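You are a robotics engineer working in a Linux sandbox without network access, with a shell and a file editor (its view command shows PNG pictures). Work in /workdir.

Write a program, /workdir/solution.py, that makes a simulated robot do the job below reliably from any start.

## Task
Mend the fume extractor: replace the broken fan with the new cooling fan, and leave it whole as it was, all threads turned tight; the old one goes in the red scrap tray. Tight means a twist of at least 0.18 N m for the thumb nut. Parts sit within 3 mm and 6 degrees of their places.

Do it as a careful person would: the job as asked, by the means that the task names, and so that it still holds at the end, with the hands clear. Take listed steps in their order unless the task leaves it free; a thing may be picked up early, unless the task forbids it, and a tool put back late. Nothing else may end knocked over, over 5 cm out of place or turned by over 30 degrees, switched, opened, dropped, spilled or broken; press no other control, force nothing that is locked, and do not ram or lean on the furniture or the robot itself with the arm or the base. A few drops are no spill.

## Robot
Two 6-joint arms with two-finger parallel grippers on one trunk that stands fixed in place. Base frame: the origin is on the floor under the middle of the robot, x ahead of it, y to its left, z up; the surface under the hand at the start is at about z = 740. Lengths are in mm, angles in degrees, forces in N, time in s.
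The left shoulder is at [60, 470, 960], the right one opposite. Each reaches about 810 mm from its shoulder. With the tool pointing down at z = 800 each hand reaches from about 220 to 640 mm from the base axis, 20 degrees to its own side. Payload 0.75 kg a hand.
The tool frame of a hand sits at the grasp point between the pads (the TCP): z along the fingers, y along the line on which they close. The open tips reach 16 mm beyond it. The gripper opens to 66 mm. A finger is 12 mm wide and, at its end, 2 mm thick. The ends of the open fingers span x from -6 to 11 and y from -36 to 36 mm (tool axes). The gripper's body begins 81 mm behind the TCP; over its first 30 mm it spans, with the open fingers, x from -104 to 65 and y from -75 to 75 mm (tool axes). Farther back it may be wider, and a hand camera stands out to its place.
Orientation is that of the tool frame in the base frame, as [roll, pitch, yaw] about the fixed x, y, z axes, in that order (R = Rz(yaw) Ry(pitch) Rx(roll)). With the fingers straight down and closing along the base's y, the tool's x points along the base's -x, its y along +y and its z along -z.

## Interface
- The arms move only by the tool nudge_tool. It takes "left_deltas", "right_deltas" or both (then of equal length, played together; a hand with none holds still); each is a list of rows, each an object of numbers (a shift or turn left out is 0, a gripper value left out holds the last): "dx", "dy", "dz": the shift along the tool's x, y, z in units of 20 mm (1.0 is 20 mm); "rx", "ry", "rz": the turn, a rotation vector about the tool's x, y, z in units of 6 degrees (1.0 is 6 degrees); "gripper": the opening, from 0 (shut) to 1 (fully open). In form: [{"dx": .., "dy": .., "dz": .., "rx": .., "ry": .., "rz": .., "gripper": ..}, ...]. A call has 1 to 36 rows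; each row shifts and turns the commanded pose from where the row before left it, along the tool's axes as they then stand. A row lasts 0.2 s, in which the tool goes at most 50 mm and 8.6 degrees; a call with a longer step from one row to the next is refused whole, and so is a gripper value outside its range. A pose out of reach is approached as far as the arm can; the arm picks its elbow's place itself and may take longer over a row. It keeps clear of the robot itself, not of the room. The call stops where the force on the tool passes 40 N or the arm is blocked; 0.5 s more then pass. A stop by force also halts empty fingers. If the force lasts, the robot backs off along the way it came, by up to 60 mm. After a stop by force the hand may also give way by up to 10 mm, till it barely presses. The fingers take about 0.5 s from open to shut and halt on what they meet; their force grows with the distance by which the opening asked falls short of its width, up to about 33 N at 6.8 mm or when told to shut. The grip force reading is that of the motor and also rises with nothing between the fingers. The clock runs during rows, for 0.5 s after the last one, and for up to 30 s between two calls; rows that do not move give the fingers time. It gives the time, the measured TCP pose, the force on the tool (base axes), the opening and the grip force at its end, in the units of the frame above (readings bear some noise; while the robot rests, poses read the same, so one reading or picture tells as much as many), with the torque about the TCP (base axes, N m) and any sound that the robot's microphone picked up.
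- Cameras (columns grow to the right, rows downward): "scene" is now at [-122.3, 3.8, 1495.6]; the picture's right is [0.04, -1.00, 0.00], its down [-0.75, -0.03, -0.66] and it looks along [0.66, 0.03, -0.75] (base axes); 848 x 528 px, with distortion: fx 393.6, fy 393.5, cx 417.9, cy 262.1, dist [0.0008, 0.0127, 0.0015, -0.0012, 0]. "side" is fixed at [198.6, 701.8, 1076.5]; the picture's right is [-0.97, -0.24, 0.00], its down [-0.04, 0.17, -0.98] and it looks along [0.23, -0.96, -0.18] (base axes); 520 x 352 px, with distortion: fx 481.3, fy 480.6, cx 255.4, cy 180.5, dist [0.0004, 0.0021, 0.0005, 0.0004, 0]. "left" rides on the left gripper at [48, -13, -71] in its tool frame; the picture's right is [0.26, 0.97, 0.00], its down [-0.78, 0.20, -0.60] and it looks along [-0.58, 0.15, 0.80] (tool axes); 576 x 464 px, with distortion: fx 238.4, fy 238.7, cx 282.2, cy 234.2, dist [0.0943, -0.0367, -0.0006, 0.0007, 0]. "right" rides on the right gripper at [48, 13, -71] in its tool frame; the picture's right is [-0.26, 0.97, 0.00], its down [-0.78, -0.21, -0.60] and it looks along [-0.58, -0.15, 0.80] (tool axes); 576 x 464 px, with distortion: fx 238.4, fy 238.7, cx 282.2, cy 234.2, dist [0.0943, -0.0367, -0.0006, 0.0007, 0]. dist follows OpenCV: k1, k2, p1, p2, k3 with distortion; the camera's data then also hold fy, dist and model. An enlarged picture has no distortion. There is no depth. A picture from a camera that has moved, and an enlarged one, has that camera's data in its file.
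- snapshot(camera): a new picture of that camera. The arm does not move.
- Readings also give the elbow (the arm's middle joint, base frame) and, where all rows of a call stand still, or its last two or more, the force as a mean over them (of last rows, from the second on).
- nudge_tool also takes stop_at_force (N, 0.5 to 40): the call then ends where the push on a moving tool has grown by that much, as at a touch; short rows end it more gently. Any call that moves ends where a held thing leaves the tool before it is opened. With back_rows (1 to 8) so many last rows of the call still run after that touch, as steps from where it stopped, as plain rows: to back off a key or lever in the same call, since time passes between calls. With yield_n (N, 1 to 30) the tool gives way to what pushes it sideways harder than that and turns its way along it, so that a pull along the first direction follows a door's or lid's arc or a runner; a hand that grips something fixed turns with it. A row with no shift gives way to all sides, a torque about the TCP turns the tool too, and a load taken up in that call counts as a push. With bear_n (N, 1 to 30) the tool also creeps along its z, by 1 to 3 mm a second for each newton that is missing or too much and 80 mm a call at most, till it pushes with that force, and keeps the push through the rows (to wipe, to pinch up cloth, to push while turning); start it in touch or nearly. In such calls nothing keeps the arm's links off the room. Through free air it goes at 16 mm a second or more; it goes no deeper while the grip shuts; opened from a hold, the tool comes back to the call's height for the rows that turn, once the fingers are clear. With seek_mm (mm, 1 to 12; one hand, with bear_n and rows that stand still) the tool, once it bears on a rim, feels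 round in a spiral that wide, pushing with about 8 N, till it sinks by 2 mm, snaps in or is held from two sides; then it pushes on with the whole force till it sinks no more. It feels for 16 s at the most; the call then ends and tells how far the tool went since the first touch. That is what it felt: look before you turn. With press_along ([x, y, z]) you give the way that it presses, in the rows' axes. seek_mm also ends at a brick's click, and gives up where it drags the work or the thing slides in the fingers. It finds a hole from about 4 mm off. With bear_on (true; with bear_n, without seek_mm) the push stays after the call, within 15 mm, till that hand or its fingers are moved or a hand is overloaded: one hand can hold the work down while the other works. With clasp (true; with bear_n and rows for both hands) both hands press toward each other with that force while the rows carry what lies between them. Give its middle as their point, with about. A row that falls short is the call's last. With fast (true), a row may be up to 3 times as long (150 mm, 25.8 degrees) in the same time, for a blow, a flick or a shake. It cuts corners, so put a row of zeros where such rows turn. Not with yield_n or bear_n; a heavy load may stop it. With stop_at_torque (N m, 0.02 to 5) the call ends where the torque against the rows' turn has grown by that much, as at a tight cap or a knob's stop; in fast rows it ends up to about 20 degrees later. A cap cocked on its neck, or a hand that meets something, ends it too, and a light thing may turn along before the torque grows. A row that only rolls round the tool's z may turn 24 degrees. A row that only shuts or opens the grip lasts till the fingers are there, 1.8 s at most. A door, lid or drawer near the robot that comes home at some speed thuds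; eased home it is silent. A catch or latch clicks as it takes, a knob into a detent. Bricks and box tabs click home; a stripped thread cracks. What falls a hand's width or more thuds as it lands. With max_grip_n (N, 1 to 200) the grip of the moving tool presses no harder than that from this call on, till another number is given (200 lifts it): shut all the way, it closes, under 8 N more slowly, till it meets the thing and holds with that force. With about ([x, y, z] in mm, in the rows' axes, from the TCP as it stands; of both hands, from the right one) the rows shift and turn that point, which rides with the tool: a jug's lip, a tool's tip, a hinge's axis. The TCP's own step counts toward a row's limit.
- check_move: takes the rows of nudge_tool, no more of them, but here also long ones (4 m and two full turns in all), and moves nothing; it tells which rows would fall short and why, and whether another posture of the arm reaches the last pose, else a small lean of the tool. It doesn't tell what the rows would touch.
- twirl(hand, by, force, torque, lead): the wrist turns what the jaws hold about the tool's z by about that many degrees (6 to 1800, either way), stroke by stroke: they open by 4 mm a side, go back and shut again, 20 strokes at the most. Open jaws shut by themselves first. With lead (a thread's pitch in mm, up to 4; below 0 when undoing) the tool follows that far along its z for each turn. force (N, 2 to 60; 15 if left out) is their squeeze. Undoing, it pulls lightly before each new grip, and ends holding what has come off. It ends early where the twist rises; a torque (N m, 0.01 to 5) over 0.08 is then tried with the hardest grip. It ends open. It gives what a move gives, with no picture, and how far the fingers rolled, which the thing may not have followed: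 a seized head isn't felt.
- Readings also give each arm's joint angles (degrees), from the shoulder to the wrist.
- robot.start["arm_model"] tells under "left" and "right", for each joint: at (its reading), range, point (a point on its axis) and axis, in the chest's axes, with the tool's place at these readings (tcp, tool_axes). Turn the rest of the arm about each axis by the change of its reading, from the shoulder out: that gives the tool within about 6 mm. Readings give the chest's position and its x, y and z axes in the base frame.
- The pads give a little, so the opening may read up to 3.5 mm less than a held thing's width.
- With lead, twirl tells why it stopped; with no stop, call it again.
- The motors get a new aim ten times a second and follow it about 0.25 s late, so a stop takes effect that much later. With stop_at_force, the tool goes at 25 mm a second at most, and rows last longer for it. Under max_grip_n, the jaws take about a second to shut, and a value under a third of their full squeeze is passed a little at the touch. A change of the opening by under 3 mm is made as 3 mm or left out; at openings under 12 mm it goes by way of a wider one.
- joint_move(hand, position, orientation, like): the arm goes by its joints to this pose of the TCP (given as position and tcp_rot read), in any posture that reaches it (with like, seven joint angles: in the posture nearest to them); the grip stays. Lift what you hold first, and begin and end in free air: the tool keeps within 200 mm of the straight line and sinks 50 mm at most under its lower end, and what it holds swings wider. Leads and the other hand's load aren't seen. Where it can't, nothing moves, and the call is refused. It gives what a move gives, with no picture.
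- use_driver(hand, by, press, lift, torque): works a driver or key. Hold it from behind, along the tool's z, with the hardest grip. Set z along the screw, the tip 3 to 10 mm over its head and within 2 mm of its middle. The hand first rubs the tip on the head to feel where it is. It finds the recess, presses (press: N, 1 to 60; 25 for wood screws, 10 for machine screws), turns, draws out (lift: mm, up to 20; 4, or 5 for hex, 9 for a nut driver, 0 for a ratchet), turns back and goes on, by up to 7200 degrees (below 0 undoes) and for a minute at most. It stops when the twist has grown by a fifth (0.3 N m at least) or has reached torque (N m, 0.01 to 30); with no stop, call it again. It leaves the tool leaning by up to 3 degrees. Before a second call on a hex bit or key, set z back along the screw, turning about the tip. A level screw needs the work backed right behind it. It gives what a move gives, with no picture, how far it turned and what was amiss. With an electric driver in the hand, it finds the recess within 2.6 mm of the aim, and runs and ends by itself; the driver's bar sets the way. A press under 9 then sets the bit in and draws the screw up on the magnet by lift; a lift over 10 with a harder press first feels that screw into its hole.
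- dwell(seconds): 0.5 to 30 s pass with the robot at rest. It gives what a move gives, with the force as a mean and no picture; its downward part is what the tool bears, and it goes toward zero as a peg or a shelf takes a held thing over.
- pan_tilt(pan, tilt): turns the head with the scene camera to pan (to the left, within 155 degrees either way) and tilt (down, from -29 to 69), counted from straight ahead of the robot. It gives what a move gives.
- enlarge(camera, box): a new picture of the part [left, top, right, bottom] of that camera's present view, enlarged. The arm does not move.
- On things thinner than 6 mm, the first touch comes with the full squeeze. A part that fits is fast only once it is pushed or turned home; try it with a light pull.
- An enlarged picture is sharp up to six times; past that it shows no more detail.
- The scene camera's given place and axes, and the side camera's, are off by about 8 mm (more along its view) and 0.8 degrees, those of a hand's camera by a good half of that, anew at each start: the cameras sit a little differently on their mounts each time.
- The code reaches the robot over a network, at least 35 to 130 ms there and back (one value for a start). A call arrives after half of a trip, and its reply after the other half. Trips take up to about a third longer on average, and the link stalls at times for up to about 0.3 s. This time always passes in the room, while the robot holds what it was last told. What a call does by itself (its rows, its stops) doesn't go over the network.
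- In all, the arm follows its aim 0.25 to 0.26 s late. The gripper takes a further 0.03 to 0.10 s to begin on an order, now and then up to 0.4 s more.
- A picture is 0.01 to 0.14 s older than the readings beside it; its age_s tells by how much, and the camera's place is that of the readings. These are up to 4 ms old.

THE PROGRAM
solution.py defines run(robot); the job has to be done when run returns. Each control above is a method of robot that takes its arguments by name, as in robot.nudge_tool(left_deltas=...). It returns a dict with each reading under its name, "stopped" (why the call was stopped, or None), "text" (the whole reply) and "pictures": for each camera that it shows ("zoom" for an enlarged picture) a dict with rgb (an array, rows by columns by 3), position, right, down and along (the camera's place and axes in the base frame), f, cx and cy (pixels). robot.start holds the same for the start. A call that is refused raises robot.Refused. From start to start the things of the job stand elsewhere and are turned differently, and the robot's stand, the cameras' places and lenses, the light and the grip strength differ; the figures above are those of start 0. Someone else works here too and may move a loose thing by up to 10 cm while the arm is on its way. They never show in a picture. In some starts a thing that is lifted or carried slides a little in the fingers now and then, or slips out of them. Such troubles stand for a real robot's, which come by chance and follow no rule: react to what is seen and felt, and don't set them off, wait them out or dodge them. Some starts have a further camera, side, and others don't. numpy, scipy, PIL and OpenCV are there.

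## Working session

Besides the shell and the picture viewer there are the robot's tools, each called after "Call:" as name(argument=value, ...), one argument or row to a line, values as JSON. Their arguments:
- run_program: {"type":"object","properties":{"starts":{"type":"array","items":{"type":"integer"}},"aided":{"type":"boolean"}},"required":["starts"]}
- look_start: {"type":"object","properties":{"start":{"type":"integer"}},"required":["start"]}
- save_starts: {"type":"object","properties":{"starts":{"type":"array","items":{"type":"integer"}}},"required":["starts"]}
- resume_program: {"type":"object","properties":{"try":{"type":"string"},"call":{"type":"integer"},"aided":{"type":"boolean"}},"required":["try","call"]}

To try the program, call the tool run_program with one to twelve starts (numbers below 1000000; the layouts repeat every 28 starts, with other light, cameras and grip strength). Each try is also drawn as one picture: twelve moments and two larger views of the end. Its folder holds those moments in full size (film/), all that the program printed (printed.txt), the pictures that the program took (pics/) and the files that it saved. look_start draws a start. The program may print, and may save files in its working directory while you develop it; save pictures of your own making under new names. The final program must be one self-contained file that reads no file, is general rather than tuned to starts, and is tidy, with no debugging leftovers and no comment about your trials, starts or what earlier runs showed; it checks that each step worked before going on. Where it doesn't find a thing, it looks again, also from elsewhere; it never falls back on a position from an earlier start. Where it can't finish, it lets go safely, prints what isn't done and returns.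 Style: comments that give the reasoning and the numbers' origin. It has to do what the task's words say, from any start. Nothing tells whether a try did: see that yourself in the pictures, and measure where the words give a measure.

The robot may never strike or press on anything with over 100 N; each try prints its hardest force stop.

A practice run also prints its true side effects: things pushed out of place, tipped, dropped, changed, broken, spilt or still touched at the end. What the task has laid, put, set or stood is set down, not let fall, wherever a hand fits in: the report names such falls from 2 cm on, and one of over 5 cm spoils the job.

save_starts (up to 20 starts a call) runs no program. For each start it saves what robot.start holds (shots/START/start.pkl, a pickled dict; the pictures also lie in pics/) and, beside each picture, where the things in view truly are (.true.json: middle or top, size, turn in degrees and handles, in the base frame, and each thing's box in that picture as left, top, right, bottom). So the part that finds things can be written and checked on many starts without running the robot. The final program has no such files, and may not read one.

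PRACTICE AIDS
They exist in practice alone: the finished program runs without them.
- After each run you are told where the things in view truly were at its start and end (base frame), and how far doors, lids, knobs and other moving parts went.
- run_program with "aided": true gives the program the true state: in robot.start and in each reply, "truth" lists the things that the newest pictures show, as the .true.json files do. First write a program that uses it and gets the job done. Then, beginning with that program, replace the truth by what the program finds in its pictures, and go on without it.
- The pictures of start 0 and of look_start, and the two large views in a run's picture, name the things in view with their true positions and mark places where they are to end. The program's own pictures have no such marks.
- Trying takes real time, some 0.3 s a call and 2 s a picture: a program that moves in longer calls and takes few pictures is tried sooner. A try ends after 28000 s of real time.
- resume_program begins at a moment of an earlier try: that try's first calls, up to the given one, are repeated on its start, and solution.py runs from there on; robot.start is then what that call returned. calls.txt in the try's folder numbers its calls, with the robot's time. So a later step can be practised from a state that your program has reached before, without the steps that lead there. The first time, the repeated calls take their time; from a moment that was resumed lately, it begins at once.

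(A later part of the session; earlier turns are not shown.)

```bash
cd /workdir/dev; cat p7_plan.py
```

```text
# ----------------------------------------------------------------------------------------------
# Choosing hands, grips and places
# ----------------------------------------------------------------------------------------------

TRAVEL_Z = 900.0  # the nuts' tops are at 849, and a held part hangs up to 25 mm under the TCP
NUT_GRIP = shift(z=21) @ DOWN  # on the nut's axis, the fingertips 5 mm above what it stands on
SLACK = 13.0  # nearer to its full stretch than this, the arm is hard to steer
TRUNK_EDGE = np.array([178.0, 860.0])  # x and z of the front edge of the plate that carries the arms, as two cameras show it


def grip_at(lean, x=0.0, z=13.0):
    """The tool's pose on a flat-sided thing. A lean about the closing line adds 3 mm of reach a degree."""
    return shift(x, 0, z) @ DOWN @ turn("y", lean) @ shift(*-PAD)


LEANS = (0, 8, -8, 16, -16, 23, -23, 30, -30, 36, -36, 40, -40)  # at 40 the gripper's body is 12 mm above the board
# The whole extractor is held by its shroud, anywhere along it.
SLIDE_GRIPS = [turn("z", side) @ grip_at(lean, x, DECK_Z + 13)
               for lean in (0, 12, -12, 24, -24) for x in (0, -25, 25, -50, 50) for side in (0, 180)]


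def strain(tool):
    """What a lean counts against a grip, on the scale of the planner's other scores."""
    return (tilt_of(tool) / 16) ** 2


def raised(tools):
    tools = np.array(tools)
    tools[..., 2, 3] = np.maximum(tools[..., 2, 3], TRAVEL_Z)
    return tools


class Stop:
    """A place where a thing is to be taken or left: the poses that will do, and what it sits on there."""

    def __init__(self, poses, host=None, costs=0.0, room=15.0):
        self.poses, self.host, self.costs, self.room = np.array(poses), host, costs, room


class Planner:
    def __init__(self, bench):
        self.bench = bench

    def opening(self, thing):
        """The fingers' gap around a thing: 5 mm or more a side, as far as the gripper opens."""
        return {0: 38.0, 90: 62.0, 180: 66.0}[thing.period]

    def grips(self, thing, most=max(LEANS)):
        """From all its like sides, those that lean by so many degrees at most. On a low thing the fingers go deeper."""
        height = thing.half[0] if thing.tip == 90 else 13 if thing.height > NUT_H else 10
        return [inv(thing.tipped(thing.tip)) @ turn("z", side) @ grip_at(lean, z=height) for lean in LEANS if abs(lean) <= most
                for side in range(0, 360, 180 if thing.tip == 90 else thing.period or 30)]

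    def obstacles(self, *without):
        return np.vstack([np.zeros((0, 3))] + [apply(t.pose(), t.shape().tops) for t in self.bench.roots(without)])

    def ease(self, hand, tools):
        """0 for poses of the tool that the hand comes down on with ease, less for others, minus infinity if it can't."""
        slack = np.minimum(hand.slack(tools), hand.slack(raised(tools)))
        bend, roll = hand.posture(tools)
        able = (slack > SLACK) & (np.abs(roll) < 160) & (bend > 30) & (bend < 105)  # a straight wrist would whirl
        able &= tools[..., 2, 2] < -np.cos(np.radians(max(LEANS) + 3))
        # Seen from the side, the tool's axis has to pass the trunk's edge by half the gripper's width.
        back, way = unit(-tools[..., [0, 2], 2]), tools[..., [0, 2], 3] - hand.error[[6, 8]] - TRUNK_EDGE
        passing = way[..., 0] * back[..., 1] - way[..., 1] * back[..., 0]
        able, cramped = able & (passing > 62), np.maximum(120 - passing, 0) / 40
        return np.where(able, -(np.maximum(40 - slack, 0) / 22) ** 2 - (roll / 220) ** 2 - cramped ** 2, -np.inf)

    def rate(self, hand, thing, grip, stop):
        """How well each pose of the stop suits this grip: by reach, and by room for fingers and gripper."""
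        tools = stop.poses @ grip
        scores = self.ease(hand, tools) - stop.costs
        if stop.host is self.bench.base and thing.period:  # there, only the sides along the extractor are free
            scores[np.abs(tools[:, :3, 1] @ stop.host.pose()[:3, 1]) < 0.9] = -np.inf
        able = np.isfinite(scores)
        if able.any():
            others = self.obstacles(thing, stop.host)
            room = make_jaws(self.opening(thing)).clearance(tools[able], others)
            if stop.host is not None:
                others = np.vstack([others, apply(stop.host.pose(), stop.host.shape().tops)])
            above = np.minimum(GRIPPER.clearance(tools[able], others), GRIPPER.clearance(grip[None], thing.shape().tops))
            crowding = np.maximum(1 - room / stop.room, 0) ** 2 + np.maximum(1 - above / 15, 0) ** 2
            scores[able] -= np.where((room > 1) & (above > 4), 4 * crowding, np.inf)
        return scores

    def choose(self, thing, grips, *stops, hands=None):
        """The best hand and grip for all these stops, with the thing's pose at each; None if there is none."""
        best, choice = -np.inf, None
        if any(len(stop.poses) == 0 for stop in stops):
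            return None
        for hand in hands or self.bench.hands:
            for grip in grips:
                total, poses = -strain(stops[0].poses[0] @ grip), []
                for stop in stops:
                    if total > best:
                        scores = self.rate(hand, thing, grip, stop)
                        total += scores.max()
                        poses.append(stop.poses[np.argmax(scores)])
                if total > best:
                    best, choice = total, (hand, grip, poses)
        return choice

    def fetch(self, thing, grips, stop):
        """The same for taking the thing from where it is now to the stop."""
        return self.choose(thing, grips, Stop([thing.pose()], thing.host), stop)

    def can_take(self, thing):
        return self.choose(thing, self.grips(thing), Stop([thing.pose()])) is not None

    def in_tray(self):
        tray = self.bench.tray
        return Stop([tray.pose() @ shift(z=TRAY_FLOOR) @ turn("z", a) for a in range(0, 360, 15)], tray)

    def on_pegs(self, side):
        return Stop(self.bench.new_fan.turns(self.bench.base.pose() @ fan_seat(side)), self.bench.base)

    def kept_free(self, thing):
        """The nuts come off first, but the cover has fewer spots to choose from, so they leave it its best one."""
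        stack = self.bench.stack
        choice = thing.period == 0 and stack.host is self.bench.base and self.fetch(stack, self.grips(stack, 36), self.aside(stack))
        return [apply(choice[2][1], STACK.tops)] if choice else []

    def room(self, thing, poses, *more):
        """How far the thing would stay from all others at these poses; 0 where it wouldn't be on the board.

        Room is short when the cover has come apart, so a layer's ends may then overhang."""
        half = np.minimum(thing.half, 35) if thing in self.bench.layers else thing.half
        corners = np.array([[sx * half[0], sy * half[1], 0, 1] for sx, sy in SQUARE])
        on_board = self.bench.inset((corners @ poses.transpose(0, 2, 1))[..., :3]).min(1) > 8
        column, room = Shape(), np.zeros(len(poses))
        column.block(*thing.half, 3 if thing.period else NUT_R, -20, 120)
        room[on_board] = column.clearance(poses[on_board], np.vstack([self.obstacles(thing), self.bench.clutter, *more]))
        return room

    def free_spots(self, thing, near):
        """The places on the board where the whole thing has room, the nearer to a point the better."""
        middles = self.bench.board_points(-10, 20).reshape(-1, 3)
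        turned = [levelled(self.bench.board, 0)[:3, :3] @ turn("z", a)[:3, :3] for a in range(0, 360, 30)]
        poses = np.array([frame(rot, middle) for middle in middles for rot in turned])
        room = self.room(thing, poses, *self.kept_free(thing))
        costs = np.linalg.norm(poses[:, :2, 3] - near[:2], axis=1) / 100 + 3 * np.maximum(1 - room / 45, 0) ** 2
        return Stop(poses[room > 5] @ thing.tipped(thing.tip), costs=costs[room > 5], room=35)

    def aside(self, thing):
        """Where a thing may be left for now, face up or nearer to that. One grip turns it by 80 degrees at most.

        It is twice as wide as thick, so it stays on its side if let go within 22 degrees of that, and else drops on a face.
        The board hasn't room for three layers, so they are piled with the one on top that goes back first."""
        upper = [layer for layer in self.bench.layers if thing in self.bench.layers and layer.seat[2, 3] > thing.seat[2, 3]]
        for pile in upper:
            if pile.host is None and not pile.fallen and all(part in upper for part in pile.parts):
                return Stop(thing.turns(levelled(pile.pose(), pile.top())), pile)
        spots = self.free_spots(thing, thing.pose()[:3, 3])
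        ends = {0: [0], 90: [20, 35, 50], 180: [100, -100, 105, -105]}[thing.tip]
        return Stop(np.vstack([spots.poses @ inv(thing.tipped(thing.tip)) @ thing.tipped(end) for end in ends]),
                    costs=np.concatenate([spots.costs + abs(end) / 30 for end in ends]), room=spots.room)

    def relay(self, thing, grips, stop):
        """The first leg on the way to a stop that no single grip gets the thing to, by one or two free spots."""
        middle = (thing.pose()[:3, 3] + stop.poses[np.argmin(stop.costs), :3, 3]) / 2
        for _ in range(2):
            spots = self.free_spots(thing, middle)
            if len(spots.poses) == 0:
                break
            onward = np.full(len(spots.poses), -np.inf)
            for hand in self.bench.hands:
                for grip in grips:
                    score = self.rate(hand, thing, grip, stop).max() - strain(spots.poses[0] @ grip)
                    if np.isfinite(score):
                        onward = np.maximum(onward, score + self.rate(hand, thing, grip, spots))
            stop, grips = Stop(spots.poses, costs=-onward, room=25), self.grips(thing)
            choice = self.fetch(thing, grips, stop)
            if choice is not None:
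                return choice
        raise Trouble(f"no hand can bring the {thing.name} to its place")

    def drag_plan(self, thing):
        """Hand, the tool's pose with its shut tips on the thing, and the way to draw them.

        What leans is drawn downhill, a layer that stands on edge is tipped face up, and else it goes
        away from its neighbours. Where that would take it out of reach, it comes toward the robot."""
        pose, middle, others = thing.pose(), thing.middle(), self.obstacles(thing)
        offsets = (middle - others[others[:, 2] > middle[2]])[:, :2]
        way = np.r_[unit(np.sum(offsets / np.sum(offsets ** 2, 1, keepdims=True) ** 2, 0)), 0]
        if thing.period == 180 and tilt_of(pose) > 20:
            way = unit(pose[:3, 2] * [1, 1, 0]) * (1 if tilt_of(pose) < 78 else -1)
        way = way * (45 if thing.period == 180 else 20)
        rise = np.min(np.r_[thing.half, thing.height / 2] / np.maximum(np.abs(pose[2, :3]), 1e-3))
        tools = np.array([upright(middle + rise * UP, yaw) @ DOWN @ turn("y", lean) @ shift(-PAD[0], 0, -TIP)
                          for yaw in range(0, 360, 15) for lean in LEANS])
        room = np.minimum(make_jaws(0).clearance(tools, others), GRIPPER.clearance(tools, others))
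        costs = np.where(room > 0, [strain(tool) for tool in tools] - np.minimum(room, 10) / 3, np.inf)
        for way in (way, np.array([-norm(way), 0, 0])):
            scores = np.array([self.ease(hand, tools) + self.ease(hand, shift(*way) @ tools) - costs for hand in self.bench.hands])
            if np.isfinite(scores.max()):
                k, best = np.unravel_index(np.argmax(scores), scores.shape)
                return self.bench.hands[k], tools[best], way
        raise Trouble(f"no hand can get at the {thing.name}")

    def slide_plan(self, goal):
        """Hand, grip and the poses on the way for sliding the extractor to the goal; None if it can't be done."""
        base = self.bench.base
        way = np.array([between(base.pose(), goal, share) for share in np.linspace(0, 1, 7)])
        room = BASE.clearance(way, self.obstacles(base) * [1, 1, 0] + (BOARD_Z + 20) * UP)
        if room.min() < min(10, room[0] - 1, room[-1] - 1):
            return None
        best, choice = -np.inf, None
        for hand in self.bench.hands:
            for grip in SLIDE_GRIPS:
                total = -strain(grip) - (grip[0, 3] / 60) ** 2
                if total + self.ease(hand, way @ grip).min() > best:
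                    total += self.rate(hand, base, grip, Stop(way)).min()
                    if total > best:
                        best, choice = total, (hand, grip)
        return choice

    def fans_get_through(self, pose):
        """Whether the hands could change either fan if the extractor stood open here, give or take 5 degrees."""
        bench, base = self.bench, self.bench.base
        now, parts, base.parts = base.local, base.parts, []
        try:
            for side, yaw in SQUARE:
                base.local = pose @ turn("z", 5 * yaw)
                bench.old_fan.put(base, fan_seat(side))
                for fan, lean, stop in ((bench.old_fan, 36, self.in_tray()), (bench.new_fan, 23, self.on_pegs(side))):
                    if self.fetch(fan, self.grips(fan, lean), stop) is None:
                        self.relay(fan, self.grips(fan, lean), stop)
            return True
        except Trouble:
            return False
        finally:
            bench.old_fan.put(None, None)
            base.local, base.parts = now, parts

    def working_pose(self):
        """Where the extractor should stand for the repair, as near as may be to where it does.

        A nut needs an upright tool, which only reaches 580 mm; the cover and the fans allow a lean."""
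        bench, base = self.bench, self.bench.base
        now = base.pose()
        poses = np.array([now] + [upright((x, y, BOARD_Z), yaw_of(now) + a) for x in range(340, 500, 10)
                                  for y in range(-100, 181, 10) for a in range(-120, 121, 10)])

        def easiest(seat, grips, left_cost=0.0, right_cost=0.0):
            return np.max([self.ease(hand, poses @ seat @ turn("z", side) @ grip) - strain(grip) - cost
                           for hand, cost in zip(bench.hands, (left_cost, right_cost))
                           for grip in grips for side in (0, 180)], 0)
        # The tray and the new fan crowd the right side: the cover had best go to the left one, and
        # the right hand had best change the fan. A lean the other way would put its camera on a stud.
        scores = easiest(bench.stack.seat, [grip_at(lean) for lean in (0, 8, -8, 16, -16)], right_cost=3)
        for side in SIDES:
            scores += 1.5 * easiest(nut_seat(side), [NUT_GRIP])
            scores += 0.6 * easiest(fan_seat(side), [grip_at(lean) for lean in (0, 8, 16, 23)], left_cost=5)
        corners = np.array([[90 * sx, 42 * sy, 0, 1] for sx, sy in SQUARE])
        overhang = np.maximum(-bench.inset((corners @ poses.transpose(0, 2, 1))[..., :3]).min(1), 0)
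        turned = np.abs(wrap(np.degrees(np.arctan2(poses[:, 1, 0], poses[:, 0, 0])) - yaw_of(now)))
        scores[1:] -= (1.0 + np.linalg.norm(poses[:, :2, 3] - now[:2, 3], axis=1) / 100 + turned / 60 + overhang / 25)[1:]
        scores[bench.inset(poses[:, :3, 3]) < 35] = -np.inf
        ranked = [k for k in np.argsort(-scores) if np.isfinite(scores[k])]
        room = BASE.clearance(poses[ranked], self.obstacles(base) * [1, 1, 0] + (BOARD_Z + 20) * UP)
        scores[ranked] -= np.where(room > 10, np.maximum(1 - room / 40, 0) * 2, np.inf)
        blocking = []  # poses in which it stands in the fans' way
        for k in np.argsort(-scores)[:600]:
            if np.isfinite(scores[k]) and not any(near(poses[k], pose, 15, 15) for pose in blocking if k):
                if k == 0 or self.slide_plan(poses[k]):
                    if self.fans_get_through(poses[k]):
                        return poses[k]
                    blocking.append(poses[k])
        return blocking[0] if blocking else None
```

```bash
cd /workdir/dev; sed -n 1,380p p8_job.py
```

```text
# ----------------------------------------------------------------------------------------------
# The job
# ----------------------------------------------------------------------------------------------

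FIRM, GENTLE = 200.0, 15.0  # grip limits in N: none, and enough to spin a free nut
SQUEEZE = 9.0  # mm under a thing's width give the full grip; fingers told to shut would flip what slid out of them
TOUCHING = np.zeros(3)  # the force for a move that may touch but isn't to push
TRIES = 10
FAILURES = (Trouble, ValueError, IndexError, cv2.error)  # the others come of a picture that shows too little for a fit
THREAD = 5.8  # mm above the grille at which a nut's thread begins to bear
STROKE = 300.0  # the wrist rolls 175 degrees either way; a stroke moves a nut by 0.8 mm
TWIST = 0.29  # N m, read twice; the joint's friction and the noise take up to 0.08 of that, and 0.18 is asked


class Job:
    def __init__(self, robot):
        self.bench = Bench(robot)
        self.plan = Planner(self.bench)
        self.home = None  # where the extractor stood at first
        self.fan_side = None  # the seat of the broken fan

    # -- getting about

    def cross(self, hand, goal, opening=None):
        """Go straight up to the height for travel, drawing in if the arm would be too stretched there, then to the goal."""
        rise = [hand.drawn_in(raised(hand.pose()), 7)] if hand.pose()[2, 3] < TRAVEL_Z - 5 else []
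        hand.move(*rise, goal, opening=opening, step=35 if self.bench.load(hand) is None else 20, level=self.bench.has_loose_load(hand))

    def park(self, hand):
        """Beside the board, out of the other hand's and the scene camera's way."""
        pose = hand.pose()
        lean = inv(levelled(pose @ DOWN, pose[2, 3])) @ pose if self.bench.has_loose_load(hand) else DOWN
        goal = upright((310, 420 * hand.side, 980), -10 * hand.side) @ lean
        if norm(hand.miss(goal)) > 40:
            self.cross(hand, goal)
            if self.bench.load(hand) is None:  # over many rows, the command drifts from their sum by some mm
                hand.rebase()

    def travel(self, hand, goal, opening=None):
        """Come down on the goal from above."""
        self.park(self.bench.other(hand))
        self.cross(hand, hand.drawn_in(raised(goal), 7), opening)
        if goal[2, 3] < TRAVEL_Z:
            hand.move(goal, step=15)

    def whole_view(self):
        for hand in self.bench.hands:
            self.park(hand)
        points = self.bench.board_points(50, 20)
        return self.bench.scene_view([points, points + 100 * UP])

    def survey(self, *things):
        """Find the loose things: with the scene camera, and what that doesn't show with the hands' cameras."""
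        bench = self.bench
        missing = bench.survey(self.whole_view(), things or bench.loose())
        for hand, x in [(hand, x) for x in (420, 320) for hand in bench.hands[::-1]]:
            if missing:
                self.travel(hand, self.lookout(hand, x, 160, bench.board))
                missing = bench.survey(hand.view(), missing)
        for thing in missing:  # nothing is touched without another look, which then tells more
            thing.missed += 1
            if thing.local is None:
                raise Trouble(f"the {thing.name} was not found")

    def lookout(self, hand, x, y, target):
        """A pose high over the hand's side of the board, the camera looking toward the target."""
        way = target[:2, 3] - (x, y * hand.side)
        return hand.drawn_in(upright((x, y * hand.side, 930), np.degrees(np.arctan2(way[1], way[0]))) @ DOWN, 2 * SLACK)

    def calibrate(self, hand):
        """Learn how the hand's camera sits, and how far the arm is from its readings."""
        base = self.bench.base
        x, y = base.pose()[:2, 3]
        # Against a plain background over 0.92 of the fingers' edges fit; with the camera 3 mm out, up to 0.85 still do.
        for nearer, aside, least in ((0, 140, 0.92), (90, 130, 0.9), (140, 40, 0.88), (40, 190, 0.85)):
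            self.travel(hand, self.lookout(hand, min(x, 430) - nearer, y * hand.side + aside, base.pose()), opening=66)
            try:
                hand.find_fingers(least)
                return self.bench.look(hand, base, within=45, clear=True)  # 6 degrees at 250 mm, and 15 mm
            except Trouble as trouble:
                print(f"Looking from elsewhere, since {trouble}.")
        raise Trouble(f"the {hand.name} hand's camera could not be calibrated")

    def get_ready(self):
        bench = self.bench
        for hand in bench.hands:
            hand.rebase()
            self.park(hand)
        bench.level_scene()
        self.survey(bench.base)
        for hand in bench.hands:
            self.calibrate(hand)
        self.survey()
        self.home = bench.base.pose()

    # -- taking and leaving things

    def straddle(self, hand, thing, tool):
        """Bring the open fingers over the thing on their way to this pose, looking after each move.

        They clear the cover by only 4 mm, and one that came down on it would topple its loose
        layers. So there they first dip just past its top, which does no harm."""
        bench, root = self.bench, thing.root()
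        grip, depth = inv(thing.pose()) @ tool, thing.top() - tool[2, 3] + TIP
        up = unit(UP - tool[:3, 1] * tool[2, 1])  # along the pads, also where the thing lies aslant

        def tips_at(height):
            return shift(*(depth + height) * up) @ thing.pose() @ grip

        def offset():
            """Along the pads, and toward one of them."""
            view = bench.look(hand, root)
            if root is not thing:
                bench.measure(view, thing, [1.5, 1.5, 3, 2, 2, 2 if thing.period else 0])
            across = hand.pose()[:3, 1]
            return np.abs([np.cross(across, up), across] @ hand.miss(tips_at(0)))
        self.travel(hand, tips_at(44), self.plan.opening(thing))
        bench.look(hand, root)
        for _ in range(4):
            hand.place(tips_at(9), within=2, height=3, tries=2)
            for _ in range(3):
                if np.all(offset() < (2.5 if thing.period else 1.5, 1)):
                    break
                hand.place(tips_at(9), within=0.7, height=4, tries=1)
            if thing.period != 180:
                return
            hand.move(tips_at(-4), step=4, force=TOUCHING)
            if offset()[1] < 3 and hand.miss(tips_at(-4))[2] < 3:
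                return
        raise Trouble(f"the fingers don't get past the top of the {thing.name}")

    def grasp(self, hand, thing, tool):
        """Bring the tool to this pose on the thing and take hold."""
        root, grip = thing.root(), inv(thing.pose()) @ tool
        self.straddle(hand, thing, tool)
        hand.move(thing.pose() @ grip, step=6, force=TOUCHING)
        if abs(hand.miss(thing.pose() @ grip)[2]) > 2:
            hand.move(thing.pose() @ grip, force=TOUCHING)
        if hand.miss(thing.pose() @ grip)[2] > 4.5:
            raise Trouble(f"the fingers did not get down beside the {thing.name}")
        hand.play([hand.rest(), self.width(thing) - SQUEEZE], max_grip_n=FIRM)
        if not self.holds(hand, thing):
            raise Trouble(f"the fingers did not close on the {thing.name}")
        thing.put(hand, inv(hand.pose()) @ thing.pose())
        root.doubt = np.maximum(root.doubt, [1, 1, 0, 0, 0, 1])

    def width(self, thing):
        return 2 * (self.bench.stack if thing is self.bench.base else thing).half[1]

    def holds(self, hand, thing):
        """The pads give a little, so the gap may read 3.5 mm less than the thing's width."""
        return -4 < hand.gap() - self.width(thing) < 2.5

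    def lift(self, hand, height):
        """Straight up and slowly, to clear pegs and studs."""
        hand.move(shift(z=height) @ hand.pose(), step=4, force=UP * 0.5)

    def sinks_to(self, hand, goal):
        hand.move(goal, step=3, force=TOUCHING)
        return hand.miss(goal)[2] < 6

    def release(self, hand, thing, host=None):
        """Open and go up till the fingers are clear."""
        bench = self.bench
        pose = thing.pose()
        hand.play([hand.rest(), self.plan.opening(thing)])
        if host is None:
            bench.lay(thing, pose, 2)
        else:
            thing.put(host, inv(host.pose()) @ pose)
            thing.fallen = False
            host.doubt = np.maximum(host.doubt, [1, 1, 0, 0, 0, 1])
        hand.move(shift(z=thing.top() + TIP + 12 - hand.pose()[2, 3]) @ hand.pose(), step=7, force=TOUCHING)

    def pick(self, thing, stop, lean=36):
        """Take the thing so that it can be left at the stop with no more lean, if need be by way of free spots.

        Gives the hand and the pose that was chosen at the stop."""
        grips = self.plan.grips(thing, lean)
        for _ in range(4):
            choice = self.plan.fetch(thing, grips, stop)
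            if choice is not None:
                return self.take(thing, *choice)
            self.set_down(*self.take(thing, *self.plan.relay(thing, grips, stop)))
        raise Trouble(f"the {thing.name} gets no nearer to its place")

    def take(self, thing, hand, grip, poses):
        on_studs = thing.fallen or thing.period == 180 and thing.host is self.bench.base  # or may be
        self.grasp(hand, thing, poses[0] @ grip)
        self.lift(hand, 68 if on_studs else 16)
        self.bench.look(hand)
        return hand, poses[1]

    def put_aside(self, hand, looking=True):
        """Set the hand's load down on the nearest free spot, if need be the way that it lay before."""
        thing = self.bench.load(hand)
        for stop in (self.plan.aside(thing), self.plan.free_spots(thing, thing.pose()[:3, 3])):
            choice = self.plan.choose(thing, [inv(thing.local)], stop, hands=[hand])
            if choice is not None:
                return self.set_down(hand, choice[2][0], stop.host, looking)
        raise Trouble(f"there is no room for the {thing.name}")

    def move_aside(self, thing, lean=36):
        stop = self.plan.aside(thing)
        # A layer hides the pile from the camera, and a thing that is being turned over tumbles once it is let go.
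        self.set_down(*self.pick(thing, stop, lean), stop.host, looking=stop.host is None and not thing.fallen)

    def set_down(self, hand, pose, host=None, looking=True):
        """Leave the hand's load at this pose on the board, in the tray or on a pile."""
        bench, thing = self.bench, self.bench.load(hand)
        local = pose if host is None else inv(host.pose()) @ pose

        def at(height):
            return shift(z=height) @ (local if host is None else host.pose() @ local) @ inv(thing.local)
        self.travel(hand, at(25 if looking and host is None else 55))
        if looking:
            bench.look(hand, host)
            hand.move(at(8), step=8)
        for height in [-3] if looking else range(46, -4, -7):  # by feel, in steps that can't press hard
            if not self.sinks_to(hand, at(height)):
                break
        self.release(hand, thing, host)
        if looking:
            view = bench.look(hand, thing.root())
            if host is not None:
                bench.measure(view, thing, [5, 5, 3, 3, 3, 5], reach=10)

    def land(self, hand, seat, top, observe, depth=3.5):
        """Lower the load onto pins whose tips are `top` mm over its seat, till it is about `depth` mm on them.

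        Their tips guide it from about 1 mm off. Where it stays up, the soft arm presses with about 8 N,
        and the next try aims a little aside, since the cameras may be out by as much."""
        base, thing = self.bench.base, self.bench.load(hand)
        ends = np.outer(SIDES, [0.8 * thing.half[0] * bool(thing.period), 0, 0])

        def tips():
            return base.pose() @ shift(*aside, top) @ seat

        def offsets():
            return apply(inv(tips()) @ thing.pose(), ends) - ends

        def is_on():
            observe()
            return offsets()[:, 2].max() < 1.5 - depth
        for k in range(12):
            aside = 0.6 * np.sqrt(k) * np.array([np.cos(2.4 * k), np.sin(2.4 * k)])  # evenly over a disc 4 mm wide
            hand.place(shift(z=5) @ tips() @ inv(thing.local), step=4, within=2, height=2.5, tries=2)
            for _ in range(5):
                observe()
                if np.linalg.norm(offsets()[:, :2], axis=1).max() < 0.8:
                    break
                hand.trim(thing.pose(), tips())
            for _ in range(int((offsets()[:, 2].mean() + 10) / 1.5)):
                if offsets()[:, 2].mean() > -depth:
                    hand.trim(thing.pose(), tips(), sink=1.5)
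            if is_on():
                return
            if thing.period != 180:  # the cover would swing in the fingers once one end had found its stud
                hand.seek()
                if is_on():
                    return
            hand.move(shift(z=7 - offsets()[:, 2].min()) @ hand.pose(), step=3, force=TOUCHING)
        raise Trouble(f"the {thing.name} does not go on its pins")

    # -- sliding the extractor

    def slide(self, goal):
        """At 10 N it is too heavy to carry, so it is slid, with 6 N of its weight taken off its rubber feet."""
        bench, base = self.bench, self.bench.base
        choice = self.plan.slide_plan(goal)
        if choice is None:
            raise Trouble("the extractor can't be slid to its place")
        hand, grip = choice
        self.grasp(hand, base, base.pose() @ grip)
        pull = 3.0
        for _ in range(6):
            start = levelled(base.pose(), BOARD_Z)
            if near(start, goal, 8, 6):
                break
            way = goal[:3, 3] - start[:3, 3]
            count = int(max(norm(way) / 5, angle_of(inv(start) @ goal) / 2.5)) + 1
            hand.move(*(between(start, goal, k / count) @ inv(base.local) for k in range(1, count + 1)),
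                      force=min(pull, norm(way) / 1.5) * unit(way) + 6 * UP)
            # The soft arm stops 2.5 mm short for each newton that is missing.
            pull = np.clip(pull + (goal - base.pose())[:3, 3] @ unit(way) / 2.5, 0, 14)
        self.release(hand, base)
        bench.lay(base, base.pose(), 6)
        bench.look(hand, base, within=30)

    def make_room(self):
        """Bring the extractor within reach, and the new fan out of its way first if it has to be."""
        bench, fan = self.bench, self.bench.new_fan
        for _ in range(5):
            goal = self.plan.working_pose()
            if goal is None:
                self.set_down(*self.pick(fan, self.plan.free_spots(fan, (bench.tray.pose()[:3, 3] + fan.pose()[:3, 3]) / 2)))
            elif near(bench.base.pose(), goal, 10, 8):
                return
            else:
                self.slide(goal)
        raise Trouble("the extractor could not be brought within reach")

    def slide_home(self):
        for _ in range(4):
            self.survey(self.bench.base)
            if near(self.bench.base.pose(), self.home, 22, 12):  # 50 mm and 30 degrees would be out of place
                return
            self.slide(self.home)
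        raise Trouble("the extractor did not slide back")

    # -- the nuts

    def nut_hand(self, side):
        tool = self.bench.base.pose() @ nut_seat(side) @ NUT_GRIP
        return max(self.bench.hands, key=lambda hand: hand.slack(tool))

    def stroke_start(self, hand, nut, angle):
        """The tool on the nut, rolled back by half of the coming stroke."""
        tool = levelled(nut.pose(), nut.pose()[2, 3]) @ NUT_GRIP
        return upright(nut.pose()[:3, 3], hand.bearing(tool) + angle / 2) @ NUT_GRIP

    def nut_lift(self, hand, side, turned=True):
        """Look how many mm the nut stands above the grille.

        The camera tells the way to the nut far better than its distance. So the line of sight is cut
        with the nut's known height before it is turned, which tells where its stud is, and later with that stud."""
        bench, base, nut = self.bench, self.bench.base, self.bench.nuts[side]
        base.doubt = np.maximum(base.doubt, [4, 4, 0, 0, 0, 3])  # a stroke may have shifted it
        view, before, seat = bench.look(hand, base), nut.local[:3, 3], nut_seat(side)[:3, 3]
        bench.measure(view, nut, [1.5, 1.5, 3, 0.5, 0.5, 0])
        eye = (inv(base.pose()) @ view.pose)[:3, 3] - NUT_H * UP
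        ray = (nut.local[:3, 3] - eye) / (nut.local[2, 3] - eye[2])  # per mm of height
        height = eye[2] + (before - eye)[:2] @ ray[:2] / (ray[:2] @ ray[:2]) if turned else before[2]
        lift = np.clip(height - seat[2], 0, THREAD)
        nut.local = shift(*(eye + ray * (seat[2] + lift - eye[2])))
        if norm((nut.local[:3, 3] - seat)[:2]) > 5:
            bench.drop(nut)
            raise Trouble("the nut is not seen on its stud")
        return lift

    def reach_nut(self, hand, side, angle):
        nut = self.bench.nuts[side]
        self.travel(hand, shift(z=45) @ self.stroke_start(hand, nut, angle), self.plan.opening(nut))
        self.bench.look(hand, self.bench.base)
        hand.place(shift(z=18) @ self.stroke_start(hand, nut, angle), within=2, height=3, tries=2)
        return self.nut_lift(hand, side, turned=False)

    def comes_off(self, hand, side):
        """Pull at the gripped nut, too lightly to lift the extractor; let go of it if it doesn't follow."""
        bench, nut, seated = self.bench, self.bench.nuts[side], hand.pose()
        on_stud = nut.local
        nut.put(hand, NUT_GRIP)
        try:
            hand.move(shift(z=8) @ seated, step=3, force=TOUCHING)
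            bench.look(hand, bench.base)
            if (inv(bench.base.pose() @ nut_seat(side)) @ nut.pose())[2, 3] > 10:
                return True
        except Trouble as trouble:
            print(f"Taking hold of the nut anew, since {trouble}.")
        nut.put(bench.base, on_stud)
        hand.move(seated, step=3, force=TOUCHING)
        hand.play([hand.rest(), self.plan.opening(nut)])
        return False

    def unscrew(self, side):
        bench, nut, hand = self.bench, self.bench.nuts[side], self.nut_hand(side)
        if nut.host is not bench.base:
            return
        lift, spare = self.reach_nut(hand, side, -STROKE), 4
        for _ in range(20):
            hand.place(self.stroke_start(hand, nut, -STROKE), tries=2)
            aim = hand.rest()
            # A free nut rises no farther. Four strokes after it seemed nearly free it surely is.
            spare -= lift > THREAD - 1.6
            if spare > 0:
                hand.play([aim, 0, hand.rolled(aim, -STROKE), self.plan.opening(nut), aim], max_grip_n=FIRM if lift < 0.5 else GENTLE)
                lift = self.nut_lift(hand, side)
                continue
```

```bash
cd /workdir/dev; sed -n 380,730p p8_job.py
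```

```text
                continue
            hand.play([aim, self.width(nut) - SQUEEZE, hand.rolled(aim, -STROKE)], max_grip_n=GENTLE)
            if self.comes_off(hand, side):
                self.lift(hand, 10)
                return self.put_aside(hand)
            lift, spare = self.reach_nut(hand, side, -STROKE), 3
        raise Trouble("the nut does not come undone")

    def start_nut(self, side):
        """Set a loose nut on its stud."""
        bench, nut, base = self.bench, self.bench.nuts[side], self.bench.base
        hand, pose = self.pick(nut, Stop(nut.turns(base.pose() @ nut_seat(side)), base), lean=0)
        seat = inv(base.pose()) @ pose
        self.travel(hand, pose @ shift(z=70) @ inv(nut.local))
        bench.look(hand, base)  # from up here the camera sees the extractor's outline, not just the slots
        hand.move(base.pose() @ seat @ shift(z=26) @ inv(nut.local), step=12)
        bench.look(hand, base)
        self.land(hand, seat, STUD_TOP - DECK_Z - STACK_H, lambda: bench.look(hand, base), depth=4.7)  # of 6.2 to the thread
        hand.move(base.pose() @ seat @ shift(z=THREAD - 3) @ inv(nut.local), step=2.5, force=TOUCHING)
        self.release(hand, nut, base)
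        nut.local = nut_seat(side, THREAD)

    def screw_on(self, side):
        nut, quick = self.bench.nuts[side], 0
        if nut.host is not self.bench.base:
            self.start_nut(side)
            quick = 5  # of the 7 strokes that it takes; a quick one on a seated nut would drag the extractor round
        hand = self.nut_hand(side)
        self.reach_nut(hand, side, STROKE)
        for stroke in range(quick + 12):
            if stroke < quick:
                quick, tight = 0 if self.spin_on(hand, nut) else quick, False
            else:
                tight = self.tighten(hand, nut)
            lift = self.nut_lift(hand, side)
            if tight and lift < 3.5:  # the camera is good to about 2 mm in height
                nut.local = nut_seat(side)
                return hand.move(shift(z=30) @ hand.pose(), step=10)
        raise Trouble("the nut does not come tight")

    def spin_on(self, hand, nut):
        """One quick, light stroke; tells whether the nut got hard to turn before its end."""
        hand.place(self.stroke_start(hand, nut, STROKE), tries=2)
        aim = hand.rest()
        pressed = aim + hand.pushing(aim, -3 * UP)
        snug = hand.play([aim, 0, pressed, hand.rolled(pressed, STROKE)], max_grip_n=GENTLE, stop_at_torque=0.15)
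        back = hand.rest()
        hand.play([back, self.plan.opening(nut), np.r_[back[:5], aim[5]]])
        return snug

    def tighten(self, hand, nut):
        """One stroke with the full grip, in steps that shrink as the twist grows; tells whether the nut is tight.

        Once it is snug the twist grows by up to 0.027 N m a degree, and at 0.45 N m the whole extractor would turn."""
        hand.place(self.stroke_start(hand, nut, STROKE) @ shift(-1), tries=2)  # nearer the middle of the pads
        first = hand.rest()
        hand.play([first, 0], max_grip_n=FIRM)
        start, turned, twists = hand.pose(), 0.0, [0.0, 0.0]
        while turned < STROKE - 10 and min(twists[-2:]) < TWIST and self.holds(hand, nut) and norm(hand.miss(start)[:2]) < 6:
            step = np.clip((0.4 - max(twists[-3:])) / 0.027, 2.0, 13.0)
            hand.play([hand.rolled(hand.aim, step)] * 2)
            turned += step
            twists.append(hand.read("torque")[2])
        tight = min(twists[-2:]) >= TWIST and self.holds(hand, nut)
        back = hand.rest()
        hand.play([back, self.plan.opening(nut), np.r_[back[:5], first[5]]])
        return tight

    # -- the cover and the fans

    def open_cover(self):
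        for piece in self.bench.cover():
            if piece.host is self.bench.base:
                self.move_aside(piece)

    def note_fans(self, side):
        self.fan_side = side
        self.bench.old_fan.put(self.bench.base, fan_seat(side))
        self.bench.kept_fan.put(self.bench.base, fan_seat(-side))

    def find_broken(self):
        bench, base = self.bench, self.bench.base
        self.note_fans(1)  # either way round, their frames are part of what the open extractor looks like
        for hand in bench.hands:
            self.park(hand)
        view = bench.scene_view(apply(base.pose(), [(120 * x, 70 * y, z) for x, y in SQUARE for z in (0, 100)]))
        light = {side: bench.hub_light(view, base.pose() @ fan_seat(side)) for side in SIDES}
        if abs(light[1] - light[-1]) < 0.5 or max(light.values()) < 0:
            raise Trouble("it is not plain which fan is broken")
        self.note_fans(min(light, key=light.get))

    def scrap_fan(self):
        bench = self.bench
        if bench.old_fan.host is not bench.tray:
            self.set_down(*self.pick(bench.old_fan, self.plan.in_tray()), bench.tray)

    def fit_fan(self):
        bench, base, fan = self.bench, self.bench.base, self.bench.new_fan
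        hand, pose = self.pick(fan, self.plan.on_pegs(self.fan_side), lean=23)
        seat = inv(base.pose()) @ pose
        # The fans stand only 1 mm apart, so it passes its neighbour's top 3 mm farther out.
        for height in (70, 30, 14):
            goal = base.pose() @ shift(3 * self.fan_side, 0, height) @ seat @ inv(fan.local)
            if height == 70:
                self.travel(hand, goal)
            else:
                hand.move(goal, step=8)
            bench.look(hand, base)
        self.land(hand, seat, 6, lambda: bench.look(hand, base))  # the pegs are 6 mm high
        hand.move(base.pose() @ seat @ shift(z=-3) @ inv(fan.local), step=2.5, force=TOUCHING)
        self.release(hand, fan, base)
        bench.measure(bench.look(hand, base, without=fan), fan, [3, 3, 4, 4, 4, 4])
        off = inv(seat) @ fan.local
        if norm(off[:3, 3]) > 2 or angle_of(off) > 4:
            raise Trouble("the new fan does not sit on its pegs")
        fan.local = seat

    def watch_cover(self, piece):
        """The cover hides the base from its own hand's camera, so two other cameras compare them.

        Neither tells distance well, but they look from different sides."""
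        bench, base = self.bench, self.bench.base
        hand, guess = piece.host, piece.pose()
        points = [apply(t.pose(), [(x * t.half[0], y * t.half[1], z) for x, y in SQUARE for z in (0, 50)]) for t in (base, piece)]
        information, pull = [], []
        for view, tilt in ((bench.scene_view(points), 0.15), (bench.other(hand).close_view(points), 3)):
            hiders = view.hiders + [(make_jaws(hand.gap()).joined(GRIPPER), inv(view.pose) @ hand.pose())]
            fit = sight(bench.masked(view, hiders, base), base.shape(True), base.shape(), base.pose(), 20, [10, 10, 10, tilt, tilt, 3])
            if fit.share > GOOD_FIT:
                view.pose = base.pose() @ inv(fit.pose) @ view.pose
                fit = sight(bench.masked(view, hiders, piece), piece.shape(True), piece.shape(), guess, 8, [4, 4, 4, 3, 3, 3])
            if fit.share > GOOD_FIT:
                information.append(fit.information)
                pull.append(fit.information @ twist(inv(guess) @ fit.pose))
        if not information:
            raise Trouble(f"the {piece.name} can't be made out from the side")
        stiffness = np.diag(1 / np.r_[5, 5, 2, np.radians([3, 3, 3])] ** 2)
        piece.local = piece.local @ untwist(np.linalg.solve(sum(information) + stiffness, sum(pull)))

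    def put_on_studs(self, piece):
        bench, base, top = self.bench, self.bench.base, STUD_TOP - piece.seat[2, 3]
        hand, pose = self.pick(piece, Stop([base.pose() @ piece.seat], base), lean=23)
        self.travel(hand, pose @ shift(z=top + 17) @ inv(piece.local))
        watcher, (x, y) = bench.other(hand), pose[:2, 3]
        post = self.lookout(watcher, x - 30, y * watcher.side + 270, pose) @ shift(z=20) @ turn("y", -6)
        watcher.move(watcher.drawn_in(post, SLACK), step=40)
        for _ in range(3):
            self.watch_cover(piece)
            self.land(hand, piece.seat, top, lambda: self.watch_cover(piece))
            # From here the studs guide it, and a correction would only jam it. Their play lets the
            # shroud's rim catch on the fans, so it first goes just past their tops.
            seated = shift(z=pose[2, 3] - piece.pose()[2, 3]) @ hand.pose()
            if all(self.sinks_to(hand, shift(z=height) @ seated) for height in (FAN_H - 10, -2)):
                self.release(hand, piece, base)
                piece.local = piece.seat
                return
            self.lift(hand, top + 9 - hand.miss(seated)[2])
        raise Trouble(f"the {piece.name} does not go down on the studs")

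    def close_cover(self):
        for piece in self.bench.cover()[::-1]:
            if piece.host is not self.bench.base:
                self.put_on_studs(piece)
        self.bench.cover()

    # -- what has fallen

    def likely_places(self):
        """Where the things fell, then where the scene camera shows their colours."""
        bench = self.bench
        yield from (thing.middle() for thing in bench.fallen())
        for thing in bench.fallen():
            yield from bench.patches(bench.unlike(self.whole_view(), thing), thing)[:3]

    def find_fallen(self):
        """Look closely and from several sides till some of the fallen things show; others may lie under them."""
        bench, visited, seen = self.bench, [], []
        for place in self.likely_places():
            if any(norm((place - other)[:2]) < 40 for other in visited):
                continue
            visited.append(place)
            hand = max(bench.hands, key=lambda hand: hand.slack(shift(*place) @ DOWN))
            for yaw, back in ((0, 40), (-65, 100), (65, 100)):  # a layer on edge only shows from the side
                post = upright((max(place[0], 320), place[1], 960), hand.bearing(shift(*place)) + yaw * hand.side) @ shift(-back) @ DOWN
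                try:
                    self.travel(hand, hand.drawn_in(post, SLACK), opening=66)
                except Trouble as trouble:
                    print(f"Looking from elsewhere, since {trouble}.")
                    continue
                seen += bench.spot(hand, place, [thing for thing in bench.fallen() if thing not in seen])
                if bench.fallen()[0] in seen:  # of the layers, the one that was on top
                    break
            if seen:
                return seen
        raise Trouble(f"the fallen {bench.fallen()[0].name} was not found")

    def settle(self, thing):
        """A fallen thing can stay as it is if it lies face up: free on the board, or at its place on the studs."""
        bench, base, pose = self.bench, self.bench.base, thing.pose()
        if not thing.fallen or thing.tip or tilt_of(pose) > (10 if thing.period else 24):  # a nut's outline says little of its tilt
            return
        off = (inv(base.pose()) @ pose)[:3, 3]
        for side, nut in bench.nuts.items():
            lift = off - nut_seat(side)[:3, 3]
            if nut is thing and norm(lift[:2]) < 7 and lift[2] < 10:
                nut.put(base, nut_seat(side, np.clip(lift[2], 0, THREAD)))
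                nut.fallen = False
        if thing in bench.layers and norm(off - thing.seat[:3, 3]) < 4:
            for layer in bench.layers[bench.layers.index(thing):]:  # nothing else could hold it at that height
                layer.put(base, layer.seat)
                layer.fallen = False
        elif abs(pose[2, 3] - BOARD_Z) < 7 and bench.inset(pose[:3, 3]) > 20 and self.plan.can_take(thing):
            thing.fallen = False
            bench.lay(thing, pose, 3)

    def drag(self, thing):
        """Draw a thing that can't be gripped as it lies a little way with the shut fingertips."""
        hand, tool, way = self.plan.drag_plan(thing)
        touch = inv(thing.pose()) @ tool
        self.travel(hand, shift(z=thing.top() - tool[2, 3] + 55) @ tool, opening=66)
        self.bench.look(hand, thing)
        tool = thing.pose() @ touch
        hand.move(shift(z=12) @ tool, opening=0, step=8)
        self.sinks_to(hand, tool)
        sink = (tool[2, 3] - TIP - BOARD_Z - thing.height) * (20 < tilt_of(thing.pose()) < 78)
        hand.move(shift(*way - sink * UP) @ tool, step=3, force=4 * unit(way) - 5 * UP)
        hand.move(raised(hand.pose()), step=10, force=TOUCHING)
        thing.local = shift(*way) @ thing.local

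    def retrieve(self):
        """Get all that has fallen to lie face up and free, the uppermost first."""
        bench, rounds = self.bench, itertools.count()
        while bench.fallen():
            if next(rounds) == 12:
                raise Trouble("what has fallen does not come to lie face up")
            seen = self.find_fallen()
            bench.see_clutter(self.whole_view())
            for thing in seen:
                self.settle(thing)
            if any(thing.fallen for thing in seen):
                thing = min((thing for thing in seen if thing.fallen), key=lambda thing: (thing.fumbled, -thing.middle()[2]))
                thing.fumbled += 1
                if self.plan.can_take(thing):
                    self.move_aside(thing, max(LEANS))
                else:
                    self.drag(thing)
                thing.fumbled -= 1

    # -- the whole

    def stand_back(self):
        """Leave what is gripped but not carried, note what has slipped out, and take the hands out of the way."""
        bench = self.bench
        for hand in bench.hands:
            thing = bench.load(hand)
            if thing is bench.base:
                self.release(hand, thing)
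            elif thing is not None and self.holds(hand, thing):
                self.lift(hand, max(TRAVEL_Z - hand.pose()[2, 3], 0))
            elif thing is not None:
                print(f"The {thing.name} has slipped out of the hand.")
                bench.drop(thing)
            if bench.load(hand) is None and hand.gap() < 36:
                hand.play([hand.rest(), 38])
        for hand in sorted(bench.hands, key=lambda hand: -hand.pose()[2, 3]):
            self.park(hand)

    def empty_hands(self):
        bench = self.bench
        for hand in bench.hands:
            if bench.load(hand) is not None:
                with contextlib.suppress(Trouble):  # then it counts as missed
                    bench.look(hand)
                thing = bench.load(hand)
                bench.see_clutter(self.whole_view())
                self.put_aside(hand, looking=False)
                if thing.missed:
                    bench.drop(thing)
                self.park(hand)

    def recover(self):
        """See where things are now, and get all that is loose to lie face up on the board."""
        bench = self.bench
        self.empty_hands()
        for thing in (*bench.loose(), *bench.nuts.values()):
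            if thing.missed > 1 and thing.local is not None and thing not in (bench.base, bench.tray):
                bench.drop(thing)
        if not bench.fallen():  # or it might cover what is looked for
            self.survey()
        self.retrieve()
        bench.clutter = bench.clutter[:0]

    def check_work(self):
        """With the hands clear, see that the parts are still where they were put."""
        bench = self.bench
        self.survey()
        for part in (bench.old_fan, bench.stack, *bench.nuts.values()):
            bench.measure(bench.scene_view(apply(part.host.pose(), part.host.shape().tops)), part, [3, 3, 3, 3, 3, 3])

    def attempt(self, step):
        """Do a step; after trouble, stand back, see where things are now and try it again."""
        for tried in range(TRIES):
            try:
                if tried:
                    self.stand_back()
                if tried and self.home is not None:
                    self.recover()
                return step()
            except FAILURES as trouble:
                print(f"Try {tried + 1} failed, since {trouble}.")
        raise Trouble(f"{TRIES} tries failed")

    def give_up(self):
        for step in (self.stand_back, self.empty_hands):
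            try:
                step()
            except FAILURES as trouble:
                print(f"The hands may not be clear, since {trouble}.")

    def steps(self):
        return [("find the things", self.get_ready),
                ("bring the extractor within reach", self.make_room),
                ("take off the first nut", lambda: self.unscrew(-1)),
                ("take off the second nut", lambda: self.unscrew(1)),
                ("lift off the cover", self.open_cover),
                ("find the broken fan", self.find_broken),
                ("put the broken fan in the scrap tray", self.scrap_fan),
                ("fit the new fan", self.fit_fan),
                ("put the cover back", self.close_cover),
                ("screw on the first nut", lambda: self.screw_on(1)),
                ("screw on the second nut", lambda: self.screw_on(-1)),
                ("slide the extractor back", self.slide_home),
                ("check the work", self.check_work)]


def run(robot):
    job = Job(robot)
    steps = job.steps()
    for done, (_, step) in enumerate(steps):
        try:
            job.attempt(step)
        except Trouble:
            job.give_up()
            print("Not done: " + "; ".join(name for name, _ in steps[done:]) + ".")
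            return
    print("The extractor is mended and the broken fan lies in the scrap tray.")
```

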